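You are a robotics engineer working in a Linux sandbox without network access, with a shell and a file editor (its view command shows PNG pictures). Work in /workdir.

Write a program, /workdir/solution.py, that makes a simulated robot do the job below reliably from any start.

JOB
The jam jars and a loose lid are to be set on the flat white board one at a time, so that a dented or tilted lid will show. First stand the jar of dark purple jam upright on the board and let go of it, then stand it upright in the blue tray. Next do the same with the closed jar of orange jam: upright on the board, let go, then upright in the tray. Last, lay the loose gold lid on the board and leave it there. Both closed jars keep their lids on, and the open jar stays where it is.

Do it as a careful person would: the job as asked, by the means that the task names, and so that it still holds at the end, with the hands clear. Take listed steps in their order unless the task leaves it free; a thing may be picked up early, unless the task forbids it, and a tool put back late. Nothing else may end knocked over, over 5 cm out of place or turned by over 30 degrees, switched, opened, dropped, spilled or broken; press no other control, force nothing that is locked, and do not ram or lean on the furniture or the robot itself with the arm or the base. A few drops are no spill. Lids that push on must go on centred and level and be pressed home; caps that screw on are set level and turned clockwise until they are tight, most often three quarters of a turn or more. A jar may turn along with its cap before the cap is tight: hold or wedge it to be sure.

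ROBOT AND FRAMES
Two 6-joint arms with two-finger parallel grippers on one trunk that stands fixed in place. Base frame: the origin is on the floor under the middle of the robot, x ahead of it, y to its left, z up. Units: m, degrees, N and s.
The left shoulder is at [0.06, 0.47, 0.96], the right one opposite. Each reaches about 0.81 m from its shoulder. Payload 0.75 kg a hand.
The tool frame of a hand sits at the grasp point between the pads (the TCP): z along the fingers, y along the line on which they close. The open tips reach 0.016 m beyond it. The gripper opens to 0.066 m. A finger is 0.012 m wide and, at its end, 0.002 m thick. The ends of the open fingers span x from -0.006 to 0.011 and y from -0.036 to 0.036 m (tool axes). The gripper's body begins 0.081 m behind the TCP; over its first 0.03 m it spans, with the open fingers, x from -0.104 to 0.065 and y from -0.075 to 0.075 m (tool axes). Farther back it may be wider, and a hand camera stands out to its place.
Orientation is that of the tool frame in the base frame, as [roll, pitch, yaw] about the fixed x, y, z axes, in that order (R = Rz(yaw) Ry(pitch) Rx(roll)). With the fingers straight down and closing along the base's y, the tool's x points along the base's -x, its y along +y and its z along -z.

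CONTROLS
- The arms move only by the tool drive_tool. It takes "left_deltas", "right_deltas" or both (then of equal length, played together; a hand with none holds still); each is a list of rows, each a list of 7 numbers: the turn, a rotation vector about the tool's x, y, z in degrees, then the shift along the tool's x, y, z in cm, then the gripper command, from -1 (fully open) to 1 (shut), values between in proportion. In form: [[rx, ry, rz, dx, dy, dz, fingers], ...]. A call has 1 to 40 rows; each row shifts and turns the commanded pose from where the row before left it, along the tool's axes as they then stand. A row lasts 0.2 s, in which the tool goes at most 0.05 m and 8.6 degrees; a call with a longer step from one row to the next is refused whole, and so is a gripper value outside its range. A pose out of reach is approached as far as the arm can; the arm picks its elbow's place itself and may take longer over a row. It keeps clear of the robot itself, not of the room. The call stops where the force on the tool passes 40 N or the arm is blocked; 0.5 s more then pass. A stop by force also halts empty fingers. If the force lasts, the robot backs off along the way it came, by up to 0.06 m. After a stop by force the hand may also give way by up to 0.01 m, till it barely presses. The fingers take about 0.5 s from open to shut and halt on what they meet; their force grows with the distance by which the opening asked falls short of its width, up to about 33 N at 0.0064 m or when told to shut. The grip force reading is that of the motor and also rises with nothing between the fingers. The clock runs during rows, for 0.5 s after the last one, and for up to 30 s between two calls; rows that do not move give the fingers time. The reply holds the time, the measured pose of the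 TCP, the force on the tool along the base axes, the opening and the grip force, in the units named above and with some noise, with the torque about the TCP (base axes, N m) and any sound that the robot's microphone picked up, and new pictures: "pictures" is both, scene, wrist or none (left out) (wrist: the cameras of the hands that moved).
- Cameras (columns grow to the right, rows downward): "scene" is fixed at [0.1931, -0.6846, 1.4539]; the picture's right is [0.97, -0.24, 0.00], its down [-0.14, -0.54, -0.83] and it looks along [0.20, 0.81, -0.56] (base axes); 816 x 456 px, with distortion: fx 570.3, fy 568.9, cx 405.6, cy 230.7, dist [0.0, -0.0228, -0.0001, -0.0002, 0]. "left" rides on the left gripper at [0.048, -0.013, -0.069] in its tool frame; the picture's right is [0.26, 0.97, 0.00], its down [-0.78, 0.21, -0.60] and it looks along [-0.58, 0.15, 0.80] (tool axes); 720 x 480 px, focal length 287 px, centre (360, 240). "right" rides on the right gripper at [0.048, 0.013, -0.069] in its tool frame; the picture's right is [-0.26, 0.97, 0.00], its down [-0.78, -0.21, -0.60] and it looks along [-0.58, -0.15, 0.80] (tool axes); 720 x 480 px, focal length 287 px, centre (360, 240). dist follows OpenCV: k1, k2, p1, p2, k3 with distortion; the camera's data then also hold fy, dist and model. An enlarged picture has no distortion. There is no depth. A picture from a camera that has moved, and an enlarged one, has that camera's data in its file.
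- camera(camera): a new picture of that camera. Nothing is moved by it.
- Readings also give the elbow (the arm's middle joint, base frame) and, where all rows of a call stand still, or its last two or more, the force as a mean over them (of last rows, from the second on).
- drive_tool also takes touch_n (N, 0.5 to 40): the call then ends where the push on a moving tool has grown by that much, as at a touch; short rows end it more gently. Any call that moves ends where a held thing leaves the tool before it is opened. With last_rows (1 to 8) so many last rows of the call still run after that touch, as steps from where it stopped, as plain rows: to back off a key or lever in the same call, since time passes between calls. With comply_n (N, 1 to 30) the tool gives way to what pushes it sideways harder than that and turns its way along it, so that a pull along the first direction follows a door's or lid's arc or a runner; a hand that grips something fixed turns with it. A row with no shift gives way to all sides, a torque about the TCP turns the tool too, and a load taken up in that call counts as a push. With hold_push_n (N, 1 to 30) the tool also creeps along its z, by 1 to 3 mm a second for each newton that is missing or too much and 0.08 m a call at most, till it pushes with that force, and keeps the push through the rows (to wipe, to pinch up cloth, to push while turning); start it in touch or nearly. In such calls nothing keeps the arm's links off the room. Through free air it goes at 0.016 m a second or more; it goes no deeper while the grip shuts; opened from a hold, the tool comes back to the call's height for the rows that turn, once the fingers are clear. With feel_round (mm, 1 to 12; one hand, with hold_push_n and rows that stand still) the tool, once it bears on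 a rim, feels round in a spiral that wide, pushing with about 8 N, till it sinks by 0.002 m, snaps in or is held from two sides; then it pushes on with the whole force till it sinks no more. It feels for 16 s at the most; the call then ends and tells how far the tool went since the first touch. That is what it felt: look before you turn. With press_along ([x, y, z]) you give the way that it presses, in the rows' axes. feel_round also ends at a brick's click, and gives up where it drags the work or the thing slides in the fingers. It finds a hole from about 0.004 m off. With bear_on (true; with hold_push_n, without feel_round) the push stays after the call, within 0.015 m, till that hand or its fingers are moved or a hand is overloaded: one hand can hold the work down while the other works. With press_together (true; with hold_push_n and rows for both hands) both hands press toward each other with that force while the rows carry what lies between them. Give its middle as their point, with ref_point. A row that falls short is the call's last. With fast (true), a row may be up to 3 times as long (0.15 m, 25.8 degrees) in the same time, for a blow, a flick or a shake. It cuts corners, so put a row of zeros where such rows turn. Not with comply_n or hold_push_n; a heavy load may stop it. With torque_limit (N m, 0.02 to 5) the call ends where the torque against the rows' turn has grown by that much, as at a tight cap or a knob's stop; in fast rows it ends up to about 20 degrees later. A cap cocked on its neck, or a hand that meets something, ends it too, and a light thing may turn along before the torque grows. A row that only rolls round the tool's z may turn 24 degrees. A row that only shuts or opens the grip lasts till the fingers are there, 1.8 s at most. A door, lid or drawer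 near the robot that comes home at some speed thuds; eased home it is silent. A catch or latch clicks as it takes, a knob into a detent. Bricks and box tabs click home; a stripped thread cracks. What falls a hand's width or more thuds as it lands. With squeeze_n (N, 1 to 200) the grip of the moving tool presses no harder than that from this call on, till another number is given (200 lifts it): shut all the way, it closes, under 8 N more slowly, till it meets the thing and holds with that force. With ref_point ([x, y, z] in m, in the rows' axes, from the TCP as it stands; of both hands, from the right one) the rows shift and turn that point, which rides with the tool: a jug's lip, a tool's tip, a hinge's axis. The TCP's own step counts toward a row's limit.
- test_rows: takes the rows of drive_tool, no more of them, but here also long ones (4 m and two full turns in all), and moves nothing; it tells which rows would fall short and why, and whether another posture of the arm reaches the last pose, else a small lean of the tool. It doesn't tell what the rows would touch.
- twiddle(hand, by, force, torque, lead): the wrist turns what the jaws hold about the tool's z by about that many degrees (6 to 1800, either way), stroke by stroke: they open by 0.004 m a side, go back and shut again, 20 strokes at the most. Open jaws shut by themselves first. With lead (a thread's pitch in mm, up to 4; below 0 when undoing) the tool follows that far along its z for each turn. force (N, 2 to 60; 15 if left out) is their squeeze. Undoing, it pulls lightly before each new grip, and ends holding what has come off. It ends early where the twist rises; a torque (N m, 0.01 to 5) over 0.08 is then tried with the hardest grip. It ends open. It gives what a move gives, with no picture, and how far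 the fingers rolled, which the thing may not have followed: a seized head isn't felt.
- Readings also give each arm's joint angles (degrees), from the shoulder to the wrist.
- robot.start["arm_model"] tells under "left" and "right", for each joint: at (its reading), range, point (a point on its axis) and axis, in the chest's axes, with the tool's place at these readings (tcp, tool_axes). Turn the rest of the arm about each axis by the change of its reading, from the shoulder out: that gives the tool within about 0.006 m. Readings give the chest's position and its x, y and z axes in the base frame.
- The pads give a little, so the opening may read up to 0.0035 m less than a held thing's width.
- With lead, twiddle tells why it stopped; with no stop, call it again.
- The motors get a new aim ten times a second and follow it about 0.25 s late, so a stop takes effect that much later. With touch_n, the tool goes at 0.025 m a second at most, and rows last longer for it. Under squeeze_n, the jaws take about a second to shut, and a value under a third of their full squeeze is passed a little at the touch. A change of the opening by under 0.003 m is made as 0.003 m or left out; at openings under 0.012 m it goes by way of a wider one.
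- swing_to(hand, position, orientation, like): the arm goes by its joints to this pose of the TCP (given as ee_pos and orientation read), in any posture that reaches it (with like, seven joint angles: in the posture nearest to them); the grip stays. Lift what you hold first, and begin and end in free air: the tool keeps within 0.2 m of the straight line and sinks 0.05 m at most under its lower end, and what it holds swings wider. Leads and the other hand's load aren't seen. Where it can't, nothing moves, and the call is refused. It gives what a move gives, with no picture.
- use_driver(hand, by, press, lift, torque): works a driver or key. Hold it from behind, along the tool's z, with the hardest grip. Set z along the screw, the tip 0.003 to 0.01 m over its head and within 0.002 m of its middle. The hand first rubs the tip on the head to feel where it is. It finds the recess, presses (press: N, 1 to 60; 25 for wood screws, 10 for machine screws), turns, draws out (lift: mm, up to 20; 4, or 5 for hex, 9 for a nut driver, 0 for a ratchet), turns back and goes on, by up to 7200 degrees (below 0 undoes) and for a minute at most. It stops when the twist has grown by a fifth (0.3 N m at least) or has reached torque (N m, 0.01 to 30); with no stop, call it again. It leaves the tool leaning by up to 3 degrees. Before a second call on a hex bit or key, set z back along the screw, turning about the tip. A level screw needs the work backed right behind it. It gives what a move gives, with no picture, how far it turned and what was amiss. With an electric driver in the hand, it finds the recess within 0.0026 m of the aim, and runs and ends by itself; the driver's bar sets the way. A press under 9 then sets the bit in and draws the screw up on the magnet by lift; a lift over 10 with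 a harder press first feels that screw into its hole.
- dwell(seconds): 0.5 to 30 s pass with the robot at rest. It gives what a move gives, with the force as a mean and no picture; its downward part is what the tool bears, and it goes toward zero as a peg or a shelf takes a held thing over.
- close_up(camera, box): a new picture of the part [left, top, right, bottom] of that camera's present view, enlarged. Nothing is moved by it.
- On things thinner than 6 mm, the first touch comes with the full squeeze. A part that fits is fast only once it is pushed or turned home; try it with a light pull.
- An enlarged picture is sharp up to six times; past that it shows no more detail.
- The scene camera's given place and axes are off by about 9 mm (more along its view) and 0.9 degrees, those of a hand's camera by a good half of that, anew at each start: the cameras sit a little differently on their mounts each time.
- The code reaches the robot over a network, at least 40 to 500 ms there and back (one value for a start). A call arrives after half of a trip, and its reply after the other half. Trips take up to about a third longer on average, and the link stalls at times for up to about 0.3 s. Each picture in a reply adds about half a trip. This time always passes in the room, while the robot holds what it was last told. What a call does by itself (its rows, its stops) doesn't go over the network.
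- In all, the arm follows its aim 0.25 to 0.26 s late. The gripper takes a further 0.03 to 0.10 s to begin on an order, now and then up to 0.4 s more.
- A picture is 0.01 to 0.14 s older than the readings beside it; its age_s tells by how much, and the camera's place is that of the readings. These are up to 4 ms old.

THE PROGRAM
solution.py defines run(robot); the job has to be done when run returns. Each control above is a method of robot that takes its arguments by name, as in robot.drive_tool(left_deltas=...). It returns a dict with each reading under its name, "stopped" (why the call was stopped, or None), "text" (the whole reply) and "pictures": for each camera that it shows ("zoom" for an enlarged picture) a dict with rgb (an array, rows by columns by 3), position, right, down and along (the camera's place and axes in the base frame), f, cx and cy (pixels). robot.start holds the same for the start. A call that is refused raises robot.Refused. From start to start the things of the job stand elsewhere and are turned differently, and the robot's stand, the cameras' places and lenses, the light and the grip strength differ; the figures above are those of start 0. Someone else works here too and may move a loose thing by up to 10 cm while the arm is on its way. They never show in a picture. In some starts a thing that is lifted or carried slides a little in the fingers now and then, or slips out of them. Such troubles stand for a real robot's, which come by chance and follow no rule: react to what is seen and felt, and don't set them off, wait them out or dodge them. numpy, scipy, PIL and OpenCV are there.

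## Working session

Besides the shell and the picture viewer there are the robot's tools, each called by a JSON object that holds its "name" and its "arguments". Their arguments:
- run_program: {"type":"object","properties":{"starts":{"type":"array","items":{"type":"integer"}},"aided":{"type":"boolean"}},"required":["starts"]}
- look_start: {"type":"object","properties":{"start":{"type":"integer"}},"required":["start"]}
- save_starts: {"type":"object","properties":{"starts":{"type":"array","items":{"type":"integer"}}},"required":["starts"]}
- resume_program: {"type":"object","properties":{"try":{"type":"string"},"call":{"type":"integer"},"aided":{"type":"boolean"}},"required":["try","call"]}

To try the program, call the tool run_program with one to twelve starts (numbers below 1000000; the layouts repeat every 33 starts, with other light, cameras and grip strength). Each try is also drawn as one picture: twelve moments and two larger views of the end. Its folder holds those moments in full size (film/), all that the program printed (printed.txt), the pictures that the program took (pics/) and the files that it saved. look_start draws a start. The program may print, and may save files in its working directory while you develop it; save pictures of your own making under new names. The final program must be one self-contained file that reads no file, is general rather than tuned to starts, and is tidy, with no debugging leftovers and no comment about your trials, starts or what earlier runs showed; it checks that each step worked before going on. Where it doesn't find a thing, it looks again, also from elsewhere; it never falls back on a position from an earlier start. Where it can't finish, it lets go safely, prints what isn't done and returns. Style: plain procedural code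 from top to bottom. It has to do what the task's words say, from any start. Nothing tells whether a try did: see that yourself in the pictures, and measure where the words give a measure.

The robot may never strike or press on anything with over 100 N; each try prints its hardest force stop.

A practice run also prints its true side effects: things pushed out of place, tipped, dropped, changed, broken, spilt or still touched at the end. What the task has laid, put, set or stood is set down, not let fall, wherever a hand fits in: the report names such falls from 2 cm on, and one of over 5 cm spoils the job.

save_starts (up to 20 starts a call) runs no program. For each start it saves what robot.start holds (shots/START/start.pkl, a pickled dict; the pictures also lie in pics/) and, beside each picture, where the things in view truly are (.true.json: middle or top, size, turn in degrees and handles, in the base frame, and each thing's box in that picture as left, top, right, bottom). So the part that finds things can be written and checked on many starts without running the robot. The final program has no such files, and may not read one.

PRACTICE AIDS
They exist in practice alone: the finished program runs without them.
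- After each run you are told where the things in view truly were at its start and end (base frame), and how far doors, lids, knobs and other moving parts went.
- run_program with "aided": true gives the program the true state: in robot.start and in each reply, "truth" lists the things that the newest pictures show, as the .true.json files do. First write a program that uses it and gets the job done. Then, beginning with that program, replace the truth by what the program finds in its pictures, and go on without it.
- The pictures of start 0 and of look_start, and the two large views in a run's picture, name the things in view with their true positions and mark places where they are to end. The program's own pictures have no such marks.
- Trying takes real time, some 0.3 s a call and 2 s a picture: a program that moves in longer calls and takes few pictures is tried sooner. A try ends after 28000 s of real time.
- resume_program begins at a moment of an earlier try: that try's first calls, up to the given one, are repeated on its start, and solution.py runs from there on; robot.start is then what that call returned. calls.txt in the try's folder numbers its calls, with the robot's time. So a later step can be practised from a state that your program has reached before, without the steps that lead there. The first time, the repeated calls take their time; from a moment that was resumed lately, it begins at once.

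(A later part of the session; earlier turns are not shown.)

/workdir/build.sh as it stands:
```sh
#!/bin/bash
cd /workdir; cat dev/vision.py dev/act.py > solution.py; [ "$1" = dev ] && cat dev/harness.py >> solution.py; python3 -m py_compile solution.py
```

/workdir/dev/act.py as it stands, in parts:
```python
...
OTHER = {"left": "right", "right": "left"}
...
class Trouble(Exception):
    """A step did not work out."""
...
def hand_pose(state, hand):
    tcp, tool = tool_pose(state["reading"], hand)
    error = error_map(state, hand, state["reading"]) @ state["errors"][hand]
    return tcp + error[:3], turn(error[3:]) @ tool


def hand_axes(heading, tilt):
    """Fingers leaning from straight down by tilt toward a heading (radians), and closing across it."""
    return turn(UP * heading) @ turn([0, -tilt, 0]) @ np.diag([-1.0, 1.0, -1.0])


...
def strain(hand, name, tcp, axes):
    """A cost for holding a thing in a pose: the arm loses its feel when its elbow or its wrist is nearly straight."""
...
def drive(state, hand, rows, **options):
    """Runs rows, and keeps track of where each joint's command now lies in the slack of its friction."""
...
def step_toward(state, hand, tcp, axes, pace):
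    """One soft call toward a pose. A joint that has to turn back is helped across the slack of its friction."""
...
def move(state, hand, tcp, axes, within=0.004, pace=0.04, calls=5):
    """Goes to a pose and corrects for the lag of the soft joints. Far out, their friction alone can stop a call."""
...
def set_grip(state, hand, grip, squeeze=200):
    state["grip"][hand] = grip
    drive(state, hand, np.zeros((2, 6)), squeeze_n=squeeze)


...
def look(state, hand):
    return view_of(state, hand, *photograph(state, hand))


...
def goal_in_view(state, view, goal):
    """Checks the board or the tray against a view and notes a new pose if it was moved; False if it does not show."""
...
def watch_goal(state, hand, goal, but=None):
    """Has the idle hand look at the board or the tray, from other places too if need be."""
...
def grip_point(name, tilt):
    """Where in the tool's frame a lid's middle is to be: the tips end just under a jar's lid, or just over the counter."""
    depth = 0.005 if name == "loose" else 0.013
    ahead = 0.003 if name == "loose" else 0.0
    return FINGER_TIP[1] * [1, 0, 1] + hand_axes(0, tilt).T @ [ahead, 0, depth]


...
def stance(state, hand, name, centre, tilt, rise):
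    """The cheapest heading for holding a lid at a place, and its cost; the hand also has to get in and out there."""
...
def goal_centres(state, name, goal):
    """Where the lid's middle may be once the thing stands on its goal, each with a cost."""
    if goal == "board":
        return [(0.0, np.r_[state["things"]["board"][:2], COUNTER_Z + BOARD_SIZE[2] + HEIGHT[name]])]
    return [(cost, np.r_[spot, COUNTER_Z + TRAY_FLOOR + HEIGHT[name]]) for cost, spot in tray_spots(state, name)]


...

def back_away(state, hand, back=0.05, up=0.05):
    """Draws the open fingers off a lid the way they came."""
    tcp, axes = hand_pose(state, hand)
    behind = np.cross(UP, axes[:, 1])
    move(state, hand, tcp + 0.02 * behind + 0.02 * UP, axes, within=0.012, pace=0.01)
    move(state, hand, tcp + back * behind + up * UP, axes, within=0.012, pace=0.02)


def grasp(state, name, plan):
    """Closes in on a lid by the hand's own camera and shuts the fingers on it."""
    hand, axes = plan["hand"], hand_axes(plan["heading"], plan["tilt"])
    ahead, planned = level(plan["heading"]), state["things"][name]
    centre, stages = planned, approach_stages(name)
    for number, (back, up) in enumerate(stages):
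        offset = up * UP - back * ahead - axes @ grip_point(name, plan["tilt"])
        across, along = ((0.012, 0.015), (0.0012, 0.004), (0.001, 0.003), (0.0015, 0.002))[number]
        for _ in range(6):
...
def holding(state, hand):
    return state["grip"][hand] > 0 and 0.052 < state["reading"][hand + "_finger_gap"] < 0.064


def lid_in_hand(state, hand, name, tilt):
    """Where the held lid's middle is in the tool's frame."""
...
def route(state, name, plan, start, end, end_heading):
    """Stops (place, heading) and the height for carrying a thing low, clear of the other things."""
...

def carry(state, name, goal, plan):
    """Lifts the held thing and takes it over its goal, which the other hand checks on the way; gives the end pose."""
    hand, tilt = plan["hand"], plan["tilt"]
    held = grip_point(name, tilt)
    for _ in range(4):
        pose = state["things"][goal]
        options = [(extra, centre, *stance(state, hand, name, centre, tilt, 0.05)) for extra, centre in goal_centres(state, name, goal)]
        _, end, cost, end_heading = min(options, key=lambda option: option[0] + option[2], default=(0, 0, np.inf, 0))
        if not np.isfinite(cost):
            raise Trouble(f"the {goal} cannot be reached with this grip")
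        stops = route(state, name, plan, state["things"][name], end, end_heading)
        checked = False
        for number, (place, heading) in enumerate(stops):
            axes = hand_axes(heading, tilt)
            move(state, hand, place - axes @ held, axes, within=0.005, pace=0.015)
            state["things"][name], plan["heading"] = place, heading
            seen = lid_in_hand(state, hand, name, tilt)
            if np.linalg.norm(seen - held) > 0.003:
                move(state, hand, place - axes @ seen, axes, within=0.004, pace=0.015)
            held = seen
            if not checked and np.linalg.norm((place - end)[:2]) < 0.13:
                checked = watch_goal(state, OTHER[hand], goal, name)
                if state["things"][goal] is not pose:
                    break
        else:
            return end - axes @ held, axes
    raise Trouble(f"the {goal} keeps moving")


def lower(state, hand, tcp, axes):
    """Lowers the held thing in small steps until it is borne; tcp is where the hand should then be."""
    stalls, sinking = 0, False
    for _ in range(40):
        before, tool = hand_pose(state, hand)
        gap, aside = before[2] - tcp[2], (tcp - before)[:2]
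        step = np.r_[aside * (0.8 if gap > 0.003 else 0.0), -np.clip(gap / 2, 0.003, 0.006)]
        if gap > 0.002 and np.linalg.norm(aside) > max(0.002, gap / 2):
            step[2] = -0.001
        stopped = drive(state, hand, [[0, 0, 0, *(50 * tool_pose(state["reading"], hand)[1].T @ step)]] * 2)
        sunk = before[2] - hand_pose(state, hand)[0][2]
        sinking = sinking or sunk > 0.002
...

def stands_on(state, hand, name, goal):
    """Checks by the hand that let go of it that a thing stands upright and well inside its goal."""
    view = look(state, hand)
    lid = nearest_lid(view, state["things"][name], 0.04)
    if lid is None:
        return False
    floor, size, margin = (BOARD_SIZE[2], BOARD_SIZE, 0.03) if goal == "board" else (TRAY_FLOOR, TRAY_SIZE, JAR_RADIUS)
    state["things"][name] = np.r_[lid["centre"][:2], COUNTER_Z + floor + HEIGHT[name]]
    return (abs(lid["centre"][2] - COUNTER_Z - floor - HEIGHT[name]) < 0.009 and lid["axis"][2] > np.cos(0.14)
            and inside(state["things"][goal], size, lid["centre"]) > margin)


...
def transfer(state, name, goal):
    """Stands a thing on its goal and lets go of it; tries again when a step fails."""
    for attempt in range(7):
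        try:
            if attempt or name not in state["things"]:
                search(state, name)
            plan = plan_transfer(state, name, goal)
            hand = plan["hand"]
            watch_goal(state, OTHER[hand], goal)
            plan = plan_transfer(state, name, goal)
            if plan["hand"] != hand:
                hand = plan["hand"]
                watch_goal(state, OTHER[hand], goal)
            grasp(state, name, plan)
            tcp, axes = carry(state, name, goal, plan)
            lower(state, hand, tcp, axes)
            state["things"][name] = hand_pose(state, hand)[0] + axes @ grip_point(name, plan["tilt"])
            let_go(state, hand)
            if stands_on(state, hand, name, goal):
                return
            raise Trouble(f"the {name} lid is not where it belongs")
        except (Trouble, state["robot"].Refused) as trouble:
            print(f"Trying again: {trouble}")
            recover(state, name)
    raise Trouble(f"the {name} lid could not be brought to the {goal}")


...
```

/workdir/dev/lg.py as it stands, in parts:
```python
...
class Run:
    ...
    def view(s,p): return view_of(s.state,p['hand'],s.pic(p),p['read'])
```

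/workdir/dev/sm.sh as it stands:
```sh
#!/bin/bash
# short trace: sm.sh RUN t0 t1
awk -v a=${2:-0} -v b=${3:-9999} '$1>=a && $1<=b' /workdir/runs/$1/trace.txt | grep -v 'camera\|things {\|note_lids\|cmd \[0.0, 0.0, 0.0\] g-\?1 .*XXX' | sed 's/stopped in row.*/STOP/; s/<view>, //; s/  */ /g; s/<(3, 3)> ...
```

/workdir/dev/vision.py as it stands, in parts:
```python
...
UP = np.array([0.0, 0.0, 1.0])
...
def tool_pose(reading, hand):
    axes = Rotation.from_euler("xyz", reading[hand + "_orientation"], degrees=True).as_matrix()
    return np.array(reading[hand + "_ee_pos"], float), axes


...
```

```bash
cd /workdir && python3 - <<'EOF'
s=open('dev/act.py').read()
def rep(a,b,new):
    global s
    i=s.index(a); j=s.index(b,i); s=s[:i]+new+s[j:]
rep('def back_away','def grasp','''def back_away(state, hand):
    """Lifts the open fingers off a lid and draws them back to where the camera has it in view."""
    tcp, axes = hand_pose(state, hand)
    move(state, hand, tcp + 0.03 * UP, axes, within=0.01, pace=0.012)
    move(state, hand, tcp + 0.05 * np.cross(UP, axes[:, 1]) + 0.05 * UP, axes, within=0.012, pace=0.02)


''')
rep('def carry','def stands_on','''def carry(state, name, goal, plan):
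    """Lifts the held thing and takes it over its goal, which the other hand checks on the way; gives the end pose."""
    hand, tilt = plan["hand"], plan["tilt"]
    for _ in range(4):
        pose, held = state["things"][goal], lid_in_hand(state, hand, name, tilt)
        options = [(extra, centre, *stance(state, hand, name, centre, tilt, 0.05)) for extra, centre in goal_centres(state, name, goal)]
        _, end, cost, end_heading = min(options, key=lambda option: option[0] + option[2], default=(0, 0, np.inf, 0))
        if not np.isfinite(cost):
            raise Trouble(f"the {goal} cannot be reached with this grip")
        checked = False
        for place, heading in route(state, name, plan, state["things"][name], end, end_heading):
            axes = hand_axes(heading, tilt)
            move(state, hand, place - axes @ held, axes, within=0.005, pace=0.015, calls=6)
            state["things"][name], plan["heading"] = place, heading
            seen = lid_in_hand(state, hand, name, tilt)
            if np.linalg.norm(seen - held) > 0.003:
                move(state, hand, place - axes @ seen, axes, within=0.004, pace=0.015)
            held = seen
            if checked:
                goal_in_view(state, look(state, OTHER[hand]), goal)
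            elif np.linalg.norm((place - end)[:2]) < 0.13:
                checked = watch_goal(state, OTHER[hand], goal, name)
            if state["things"][goal] is not pose:
                break
        else:
            return end - axes @ held, axes
    raise Trouble(f"the {goal} keeps moving")


def lower(state, hand, tcp, axes):
    """Lowers the held thing in small steps until it is borne, and takes the push off. Gives the height left over tcp."""
    stalled = 0.0
    for _ in range(40):
        before = hand_pose(state, hand)[0]
        gap, aside = before[2] - tcp[2], np.linalg.norm((tcp - before)[:2])
        step = 0.001 if gap > 0.003 and aside > max(0.003, gap / 2) else np.clip(gap / 2.5, 0.003, 0.01)
        stopped = step_toward(state, hand, np.r_[(tcp if gap > 0.003 else before)[:2], before[2] - step], axes, 0.005)
        sunk = before[2] - hand_pose(state, hand)[0][2]
        stalled = 0.0 if stopped or sunk > 0.45 * step else stalled + step - sunk
        signs = int(gap - sunk < 0.003) + int(state["reading"][hand + "_force"][2] > 4)
        if not holding(state, hand) or stalled > (0.04, 0.018, 0.005)[signs]:
            break
    if stalled > 0:
        drive(state, hand, [[0, 0, 0, *(100 * min(stalled, 0.012) * tool_pose(state["reading"], hand)[1].T @ UP)]])
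    return hand_pose(state, hand)[0][2] - tcp[2]


''')
rep('            tcp, axes = carry(state, name, goal, plan)','            if stands_on','''            for _ in range(3):
                left_over = lower(state, hand, *carry(state, name, goal, plan))
                tcp, axes = hand_pose(state, hand)
                state["things"][name] = tcp + axes @ grip_point(name, plan["tilt"])
                if abs(left_over) < 0.009 or not holding(state, hand):
                    break
            set_grip(state, hand, -1)
            back_away(state, hand)
''')
open('dev/act.py','w').write(s)
EOF
grep -n "let_go" dev/act.py; ./build.sh dev
```

```text
(no output)
```

{"name": "run_program", "arguments": {"starts": [2,3,4,6,7,9,11,12], "aided": true}}

```text
start 2: the program ran to its end; ended at 704 s after 598 calls; force stops 0; side effects: none; picture: runs/007_start2/film.png
truly, at the start (base frame, m): blueberry jam jar middle [0.44, 0.231, 0.891], turned 73.0 degrees; melamine offcut middle [0.445, 0.1, 0.847], turned -175.0 degrees; hardware kit tray middle [0.673, 0.052, 0.859], turned -9.0 degrees; apricot jam jar middle [0.43, -0.086, 0.891], turned 95.0 degrees; lid middle [0.44, -0.22, 0.847], turned 90.0 degrees; lid middle [0.43, -0.086, 0.939], turned 94.0 degrees; fan heater middle [0.58, 0.65, 0.965], turned -90.0 degrees; fan heater heat dial middle [0.58, 0.585, 1.073], turned to 0.0 degrees (shut 0.0, open 120.0); apricot jam jar middle [0.557, -0.225, 0.891], turned 146.0 degrees; lid middle [0.44, 0.231, 0.939], turned 73.0 degrees
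truly, at the end (base frame, m): blueberry jam jar middle [0.647, 0.125, 0.895], turned 63.0 degrees; melamine offcut middle [0.445, 0.1, 0.847], turned -175.0 degrees; hardware kit tray middle [0.673, 0.052, 0.859], turned -9.0 degrees; apricot jam jar middle [0.446, 0.09, 0.907], turned 121.0 degrees; lid middle [0.44, -0.22, 0.847], turned 90.0 degrees; lid middle [0.446, 0.09, 0.955], turned 121.0 degrees; apricot jam jar middle [0.557, -0.225, 0.891], turned 146.0 degrees; fan heater heat dial middle [0.58, 0.585, 1.073], turned to 0.0 degrees (shut 0.0, open 120.0)
truly, parts that move: fan heater heat dial turns from 0 (shut) to 120 (open) degrees: 0 at the start, 0 to 0 on the way, 0 at the end
Trying again: the purple lid is not where it was
Trying again: the purple lid is not where it was
Trying again: the orange lid is not where it was
Trying again: the orange lid is not where it was
Trying again: the orange lid is not where it was
Trying again: the orange lid is not where it was
Trying again: the orange lid is not where it was
Trying again: the orange lid is not where it was
Trying again: the orange lid is not where it was
Stopped: the orange lid could not be brought to the tray. Not done: [('orange', 'tray'), ('loose', 'board')]

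start 3: the program ran to its end; ended at 457 s after 425 calls; force stops 0; side effects: none; picture: runs/007_start3/film.png
truly, at the start (base frame, m): blueberry jam jar middle [0.383, 0.274, 0.891], turned -110.0 degrees; melamine offcut middle [0.35, 0.087, 0.847], turned 62.0 degrees; hardware kit tray middle [0.64, 0.091, 0.859], turned -19.0 degrees; apricot jam jar middle [0.364, -0.06, 0.891], turned -14.0 degrees; lid middle [0.39, -0.22, 0.847], turned 90.0 degrees; lid middle [0.383, 0.274, 0.939], turned -110.0 degrees; lid middle [0.364, -0.06, 0.939], turned -14.0 degrees; apricot jam jar middle [0.484, -0.205, 0.891], turned -77.0 degrees; fan heater middle [0.53, 0.65, 0.965], turned -90.0 degrees
truly, at the end (base frame, m): blueberry jam jar middle [0.628, 0.176, 0.895], turned -106.0 degrees; melamine offcut middle [0.35, 0.087, 0.847], turned 62.0 degrees; hardware kit tray middle [0.64, 0.091, 0.859], turned -19.0 degrees; apricot jam jar middle [0.584, 0.059, 0.895], turned 0.0 degrees; lid middle [0.349, 0.093, 0.862], turned 115.0 degrees; apricot jam jar middle [0.484, -0.205, 0.891], turned -77.0 degrees
truly, parts that move: fan heater heat dial turns from 0 (shut) to 120 (open) degrees: 0 at the start, 0 to 0 on the way, 0 at the end; cutlery unit top drawer slides from 0 (shut) to 400 (open) mm: 0 at the start, 0 to 0 on the way, 0 at the end; vanity unit right door turns from 0 (shut) to 100 (open) degrees: 0 at the start, 0 to 0 on the way, 0 at the end; vanity unit left door turns from 0 (shut) to 100 (open) degrees: 0 at the start, 0 to 0 on the way, 0 at the end
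Trying again: no hand can take the loose lid to the board
Done.

start 4: the program ran to its end; ended at 648 s after 594 calls; force stops 1, the hardest at 40 N; side effects: none; picture: runs/007_start4/film.png
truly, at the start (base frame, m): blueberry jam jar middle [0.413, 0.298, 0.891], turned 180.0 degrees; melamine offcut middle [0.343, 0.142, 0.847], turned -82.0 degrees; hardware kit tray middle [0.674, 0.215, 0.859], turned 176.0 degrees; apricot jam jar middle [0.494, -0.03, 0.891], turned 170.0 degrees; lid middle [0.39, -0.12, 0.847], turned 90.0 degrees; lid middle [0.413, 0.298, 0.939], turned 180.0 degrees; lid middle [0.494, -0.03, 0.939], turned 170.0 degrees; apricot jam jar middle [0.529, -0.145, 0.891], turned -68.0 degrees; fan heater heat dial middle [0.53, 0.685, 1.073], turned to 0.0 degrees (shut 0.0, open 120.0)
truly, at the end (base frame, m): blueberry jam jar middle [0.64, 0.292, 0.895], turned -172.0 degrees; melamine offcut middle [0.343, 0.142, 0.847], turned -82.0 degrees; hardware kit tray middle [0.674, 0.215, 0.859], turned 176.0 degrees; apricot jam jar middle [0.629, 0.145, 0.895], turned -172.0 degrees; lid middle [0.344, 0.143, 0.862], turned 114.0 degrees; cleaning sponge middle [0.46, -0.47, 0.856]; apricot jam jar middle [0.529, -0.145, 0.891], turned -68.0 degrees; lid middle [0.64, 0.292, 0.943], turned -172.0 degrees
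truly, parts that move: fan heater heat dial turns from 0 (shut) to 120 (open) degrees: 0 at the start, 0 to 0 on the way, 0 at the end; vanity unit right door turns from 0 (shut) to 100 (open) degrees: 0 at the start, 0 to 0 on the way, 0 at the end; cutlery unit top drawer slides from 0 (shut) to 400 (open) mm: 0 at the start, 0 to 0 on the way, 0 at the end; vanity unit left door turns from 0 (shut) to 100 (open) degrees: 0 at the start, 0 to 0 on the way, 0 at the end
Trying again: no hand can take the loose lid to the board
Done.

start 6: the program ran to its end; ended at 559 s after 421 calls; force stops 1, the hardest at 40 N; side effects: none; picture: runs/007_start6/film.png
truly, at the start (base frame, m): blueberry jam jar middle [0.548, 0.25, 0.891], turned 70.0 degrees; melamine offcut middle [0.388, 0.114, 0.847], turned 158.0 degrees; hardware kit tray middle [0.62, 0.08, 0.859], turned 90.0 degrees; apricot jam jar middle [0.426, -0.055, 0.891], turned 63.0 degrees; lid middle [0.44, -0.17, 0.847], turned 90.0 degrees; lid middle [0.426, -0.055, 0.939], turned 63.0 degrees; lid middle [0.548, 0.25, 0.939], turned 70.0 degrees
truly, at the end (base frame, m): blueberry jam jar middle [0.624, 0.124, 0.895], turned 47.0 degrees; melamine offcut middle [0.388, 0.114, 0.847], turned 159.0 degrees; hardware kit tray middle [0.62, 0.08, 0.859], turned 90.0 degrees; apricot jam jar middle [0.55, 0.034, 0.895], turned 63.0 degrees; lid middle [0.389, 0.122, 0.862], turned 99.0 degrees
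truly, parts that move: fan heater heat dial turns from 0 (shut) to 120 (open) degrees: 0 at the start, 0 to 0 on the way, 0 at the end; cutlery unit top drawer slides from 0 (shut) to 400 (open) mm: 0 at the start, 0 to 0 on the way, 0 at the end; vanity unit right door turns from 0 (shut) to 100 (open) degrees: 0 at the start, 0 to 0 on the way, 0 at the end; vanity unit left door turns from 0 (shut) to 100 (open) degrees: 0 at the start, 0 to 0 on the way, 0 at the end
Done.

start 7: the program ran to its end; ended at 494 s after 428 calls; force stops 0; side effects: none; picture: runs/007_start7/film.png
truly, at the start (base frame, m): blueberry jam jar middle [0.443, 0.268, 0.891], turned -70.0 degrees; melamine offcut middle [0.339, 0.14, 0.847], turned -160.0 degrees; hardware kit tray middle [0.631, 0.197, 0.859], turned -172.0 degrees; apricot jam jar middle [0.478, -0.075, 0.891], turned 176.0 degrees; lid middle [0.39, -0.12, 0.847], turned 90.0 degrees; lid middle [0.478, -0.075, 0.939], turned 176.0 degrees; lid middle [0.443, 0.268, 0.939], turned -71.0 degrees; apricot jam jar middle [0.619, -0.156, 0.891], turned -29.0 degrees
truly, at the end (base frame, m): blueberry jam jar middle [0.579, 0.264, 0.895], turned -68.0 degrees; melamine offcut middle [0.339, 0.14, 0.847], turned -160.0 degrees; hardware kit tray middle [0.631, 0.197, 0.859], turned -172.0 degrees; apricot jam jar middle [0.594, 0.141, 0.895], turned -157.0 degrees; lid middle [0.339, 0.143, 0.862], turned 96.0 degrees; lid middle [0.579, 0.264, 0.943], turned -68.0 degrees; cleaning sponge middle [0.46, -0.47, 0.856]; lid middle [0.594, 0.141, 0.943], turned -157.0 degrees
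truly, parts that move: fan heater heat dial turns from 0 (shut) to 120 (open) degrees: 0 at the start, 0 to 0 on the way, 0 at the end; cutlery unit top drawer slides from 0 (shut) to 400 (open) mm: 0 at the start, 0 to 0 on the way, 0 at the end; vanity unit right door turns from 0 (shut) to 100 (open) degrees: 0 at the start, 0 to 0 on the way, 0 at the end; vanity unit left door turns from 0 (shut) to 100 (open) degrees: 0 at the start, 0 to 0 on the way, 0 at the end
Done.

start 9: the program ran to its end; ended at 19 s after 15 calls; force stops 0; side effects: none; picture: runs/007_start9/film.png
truly, at the start (base frame, m): blueberry jam jar middle [0.354, 0.237, 0.891], turned 101.0 degrees; melamine offcut middle [0.339, 0.056, 0.847], turned 144.0 degrees; hardware kit tray middle [0.617, 0.038, 0.859], turned 50.0 degrees; apricot jam jar middle [0.361, -0.084, 0.891], turned -26.0 degrees; lid middle [0.39, -0.22, 0.847], turned 90.0 degrees; lid middle [0.361, -0.084, 0.939], turned -26.0 degrees; lid middle [0.354, 0.237, 0.939], turned 101.0 degrees; apricot jam jar middle [0.481, -0.277, 0.891], turned 67.0 degrees
truly, at the end (base frame, m): blueberry jam jar middle [0.354, 0.237, 0.891], turned 101.0 degrees; melamine offcut middle [0.339, 0.056, 0.847], turned 144.0 degrees; hardware kit tray middle [0.617, 0.038, 0.859], turned 50.0 degrees; apricot jam jar middle [0.361, -0.084, 0.891], turned -26.0 degrees; lid middle [0.39, -0.22, 0.847], turned 90.0 degrees; lid middle [0.354, 0.237, 0.939], turned 101.0 degrees; lid middle [0.361, -0.084, 0.939], turned -26.0 degrees; apricot jam jar middle [0.481, -0.277, 0.891], turned 67.0 degrees; fan heater heat dial middle [0.53, 0.585, 1.073], turned to 0.0 degrees (shut 0.0, open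 120.0)
truly, parts that move: fan heater heat dial turns from 0 (shut) to 120 (open) degrees: 0 at the start, 0 to 0 on the way, 0 at the end
Stopped: the left camera does not show its fingertips. Not done: [('purple', 'board'), ('purple', 'tray'), ('orange', 'board'), ('orange', 'tray'), ('loose', 'board')]

start 11: the program ran to its end; ended at 721 s after 516 calls; force stops 0; side effects: none; picture: runs/007_start11/film.png
truly, at the start (base frame, m): blueberry jam jar middle [0.413, 0.278, 0.891], turned 74.0 degrees; melamine offcut middle [0.438, 0.115, 0.847], turned 91.0 degrees; hardware kit tray middle [0.645, 0.108, 0.859], turned 152.0 degrees; apricot jam jar middle [0.404, -0.049, 0.891], turned -30.0 degrees; lid middle [0.44, -0.17, 0.847], turned 90.0 degrees; lid middle [0.413, 0.278, 0.939], turned 74.0 degrees; lid middle [0.404, -0.049, 0.939], turned -30.0 degrees; apricot jam jar middle [0.636, -0.21, 0.891], turned 75.0 degrees
truly, at the end (base frame, m): blueberry jam jar middle [0.639, 0.173, 0.895], turned 74.0 degrees; melamine offcut middle [0.439, 0.115, 0.847], turned 91.0 degrees; hardware kit tray middle [0.645, 0.108, 0.859], turned 152.0 degrees; apricot jam jar middle [0.576, 0.059, 0.895], turned -23.0 degrees; lid middle [0.444, 0.119, 0.862], turned 95.0 degrees
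truly, parts that move: fan heater heat dial turns from 0 (shut) to 120 (open) degrees: 0 at the start, 0 to 0 on the way, 0 at the end; cutlery unit top drawer slides from 0 (shut) to 400 (open) mm: 0 at the start, 0 to 0 on the way, 0 at the end; vanity unit right door turns from 0 (shut) to 100 (open) degrees: 0 at the start, 0 to 0 on the way, 0 at the end; vanity unit left door turns from 0 (shut) to 100 (open) degrees: 0 at the start, 0 to 0 on the way, 0 at the end
Trying again: no hand can take the loose lid to the board
Done.

start 12: the program ran to its end; ended at 499 s after 485 calls; force stops 0; side effects: none; picture: runs/007_start12/film.png
truly, at the start (base frame, m): blueberry jam jar middle [0.407, 0.303, 0.891], turned -101.0 degrees; melamine offcut middle [0.344, 0.158, 0.847], turned 163.0 degrees; hardware kit tray middle [0.669, 0.13, 0.859], turned -125.0 degrees; apricot jam jar middle [0.378, 0.021, 0.891], turned 116.0 degrees; lid middle [0.39, -0.12, 0.847], turned 90.0 degrees; lid middle [0.378, 0.021, 0.939], turned 116.0 degrees; lid middle [0.407, 0.303, 0.939], turned -101.0 degrees; apricot jam jar middle [0.485, -0.149, 0.891], turned 170.0 degrees
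truly, at the end (base frame, m): blueberry jam jar middle [0.637, 0.211, 0.895], turned -100.0 degrees; melamine offcut middle [0.343, 0.158, 0.847], turned 163.0 degrees; hardware kit tray middle [0.669, 0.13, 0.859], turned -125.0 degrees; apricot jam jar middle [0.628, 0.112, 0.895], turned 136.0 degrees; lid middle [0.346, 0.157, 0.862], turned 93.0 degrees; apricot jam jar middle [0.485, -0.149, 0.891], turned 170.0 degrees; cleaning sponge middle [0.46, -0.47, 0.856]
truly, parts that move: fan heater heat dial turns from 0 (shut) to 120 (open) degrees: 0 at the start, 0 to 0 on the way, 0 at the end; vanity unit right door turns from 0 (shut) to 100 (open) degrees: 0 at the start, 0 to 0 on the way, 0 at the end; cutlery unit top drawer slides from 0 (shut) to 400 (open) mm: 0 at the start, 0 to 0 on the way, 0 at the end; vanity unit left door turns from 0 (shut) to 100 (open) degrees: 0 at the start, 0 to 0 on the way, 0 at the end
Done.
```

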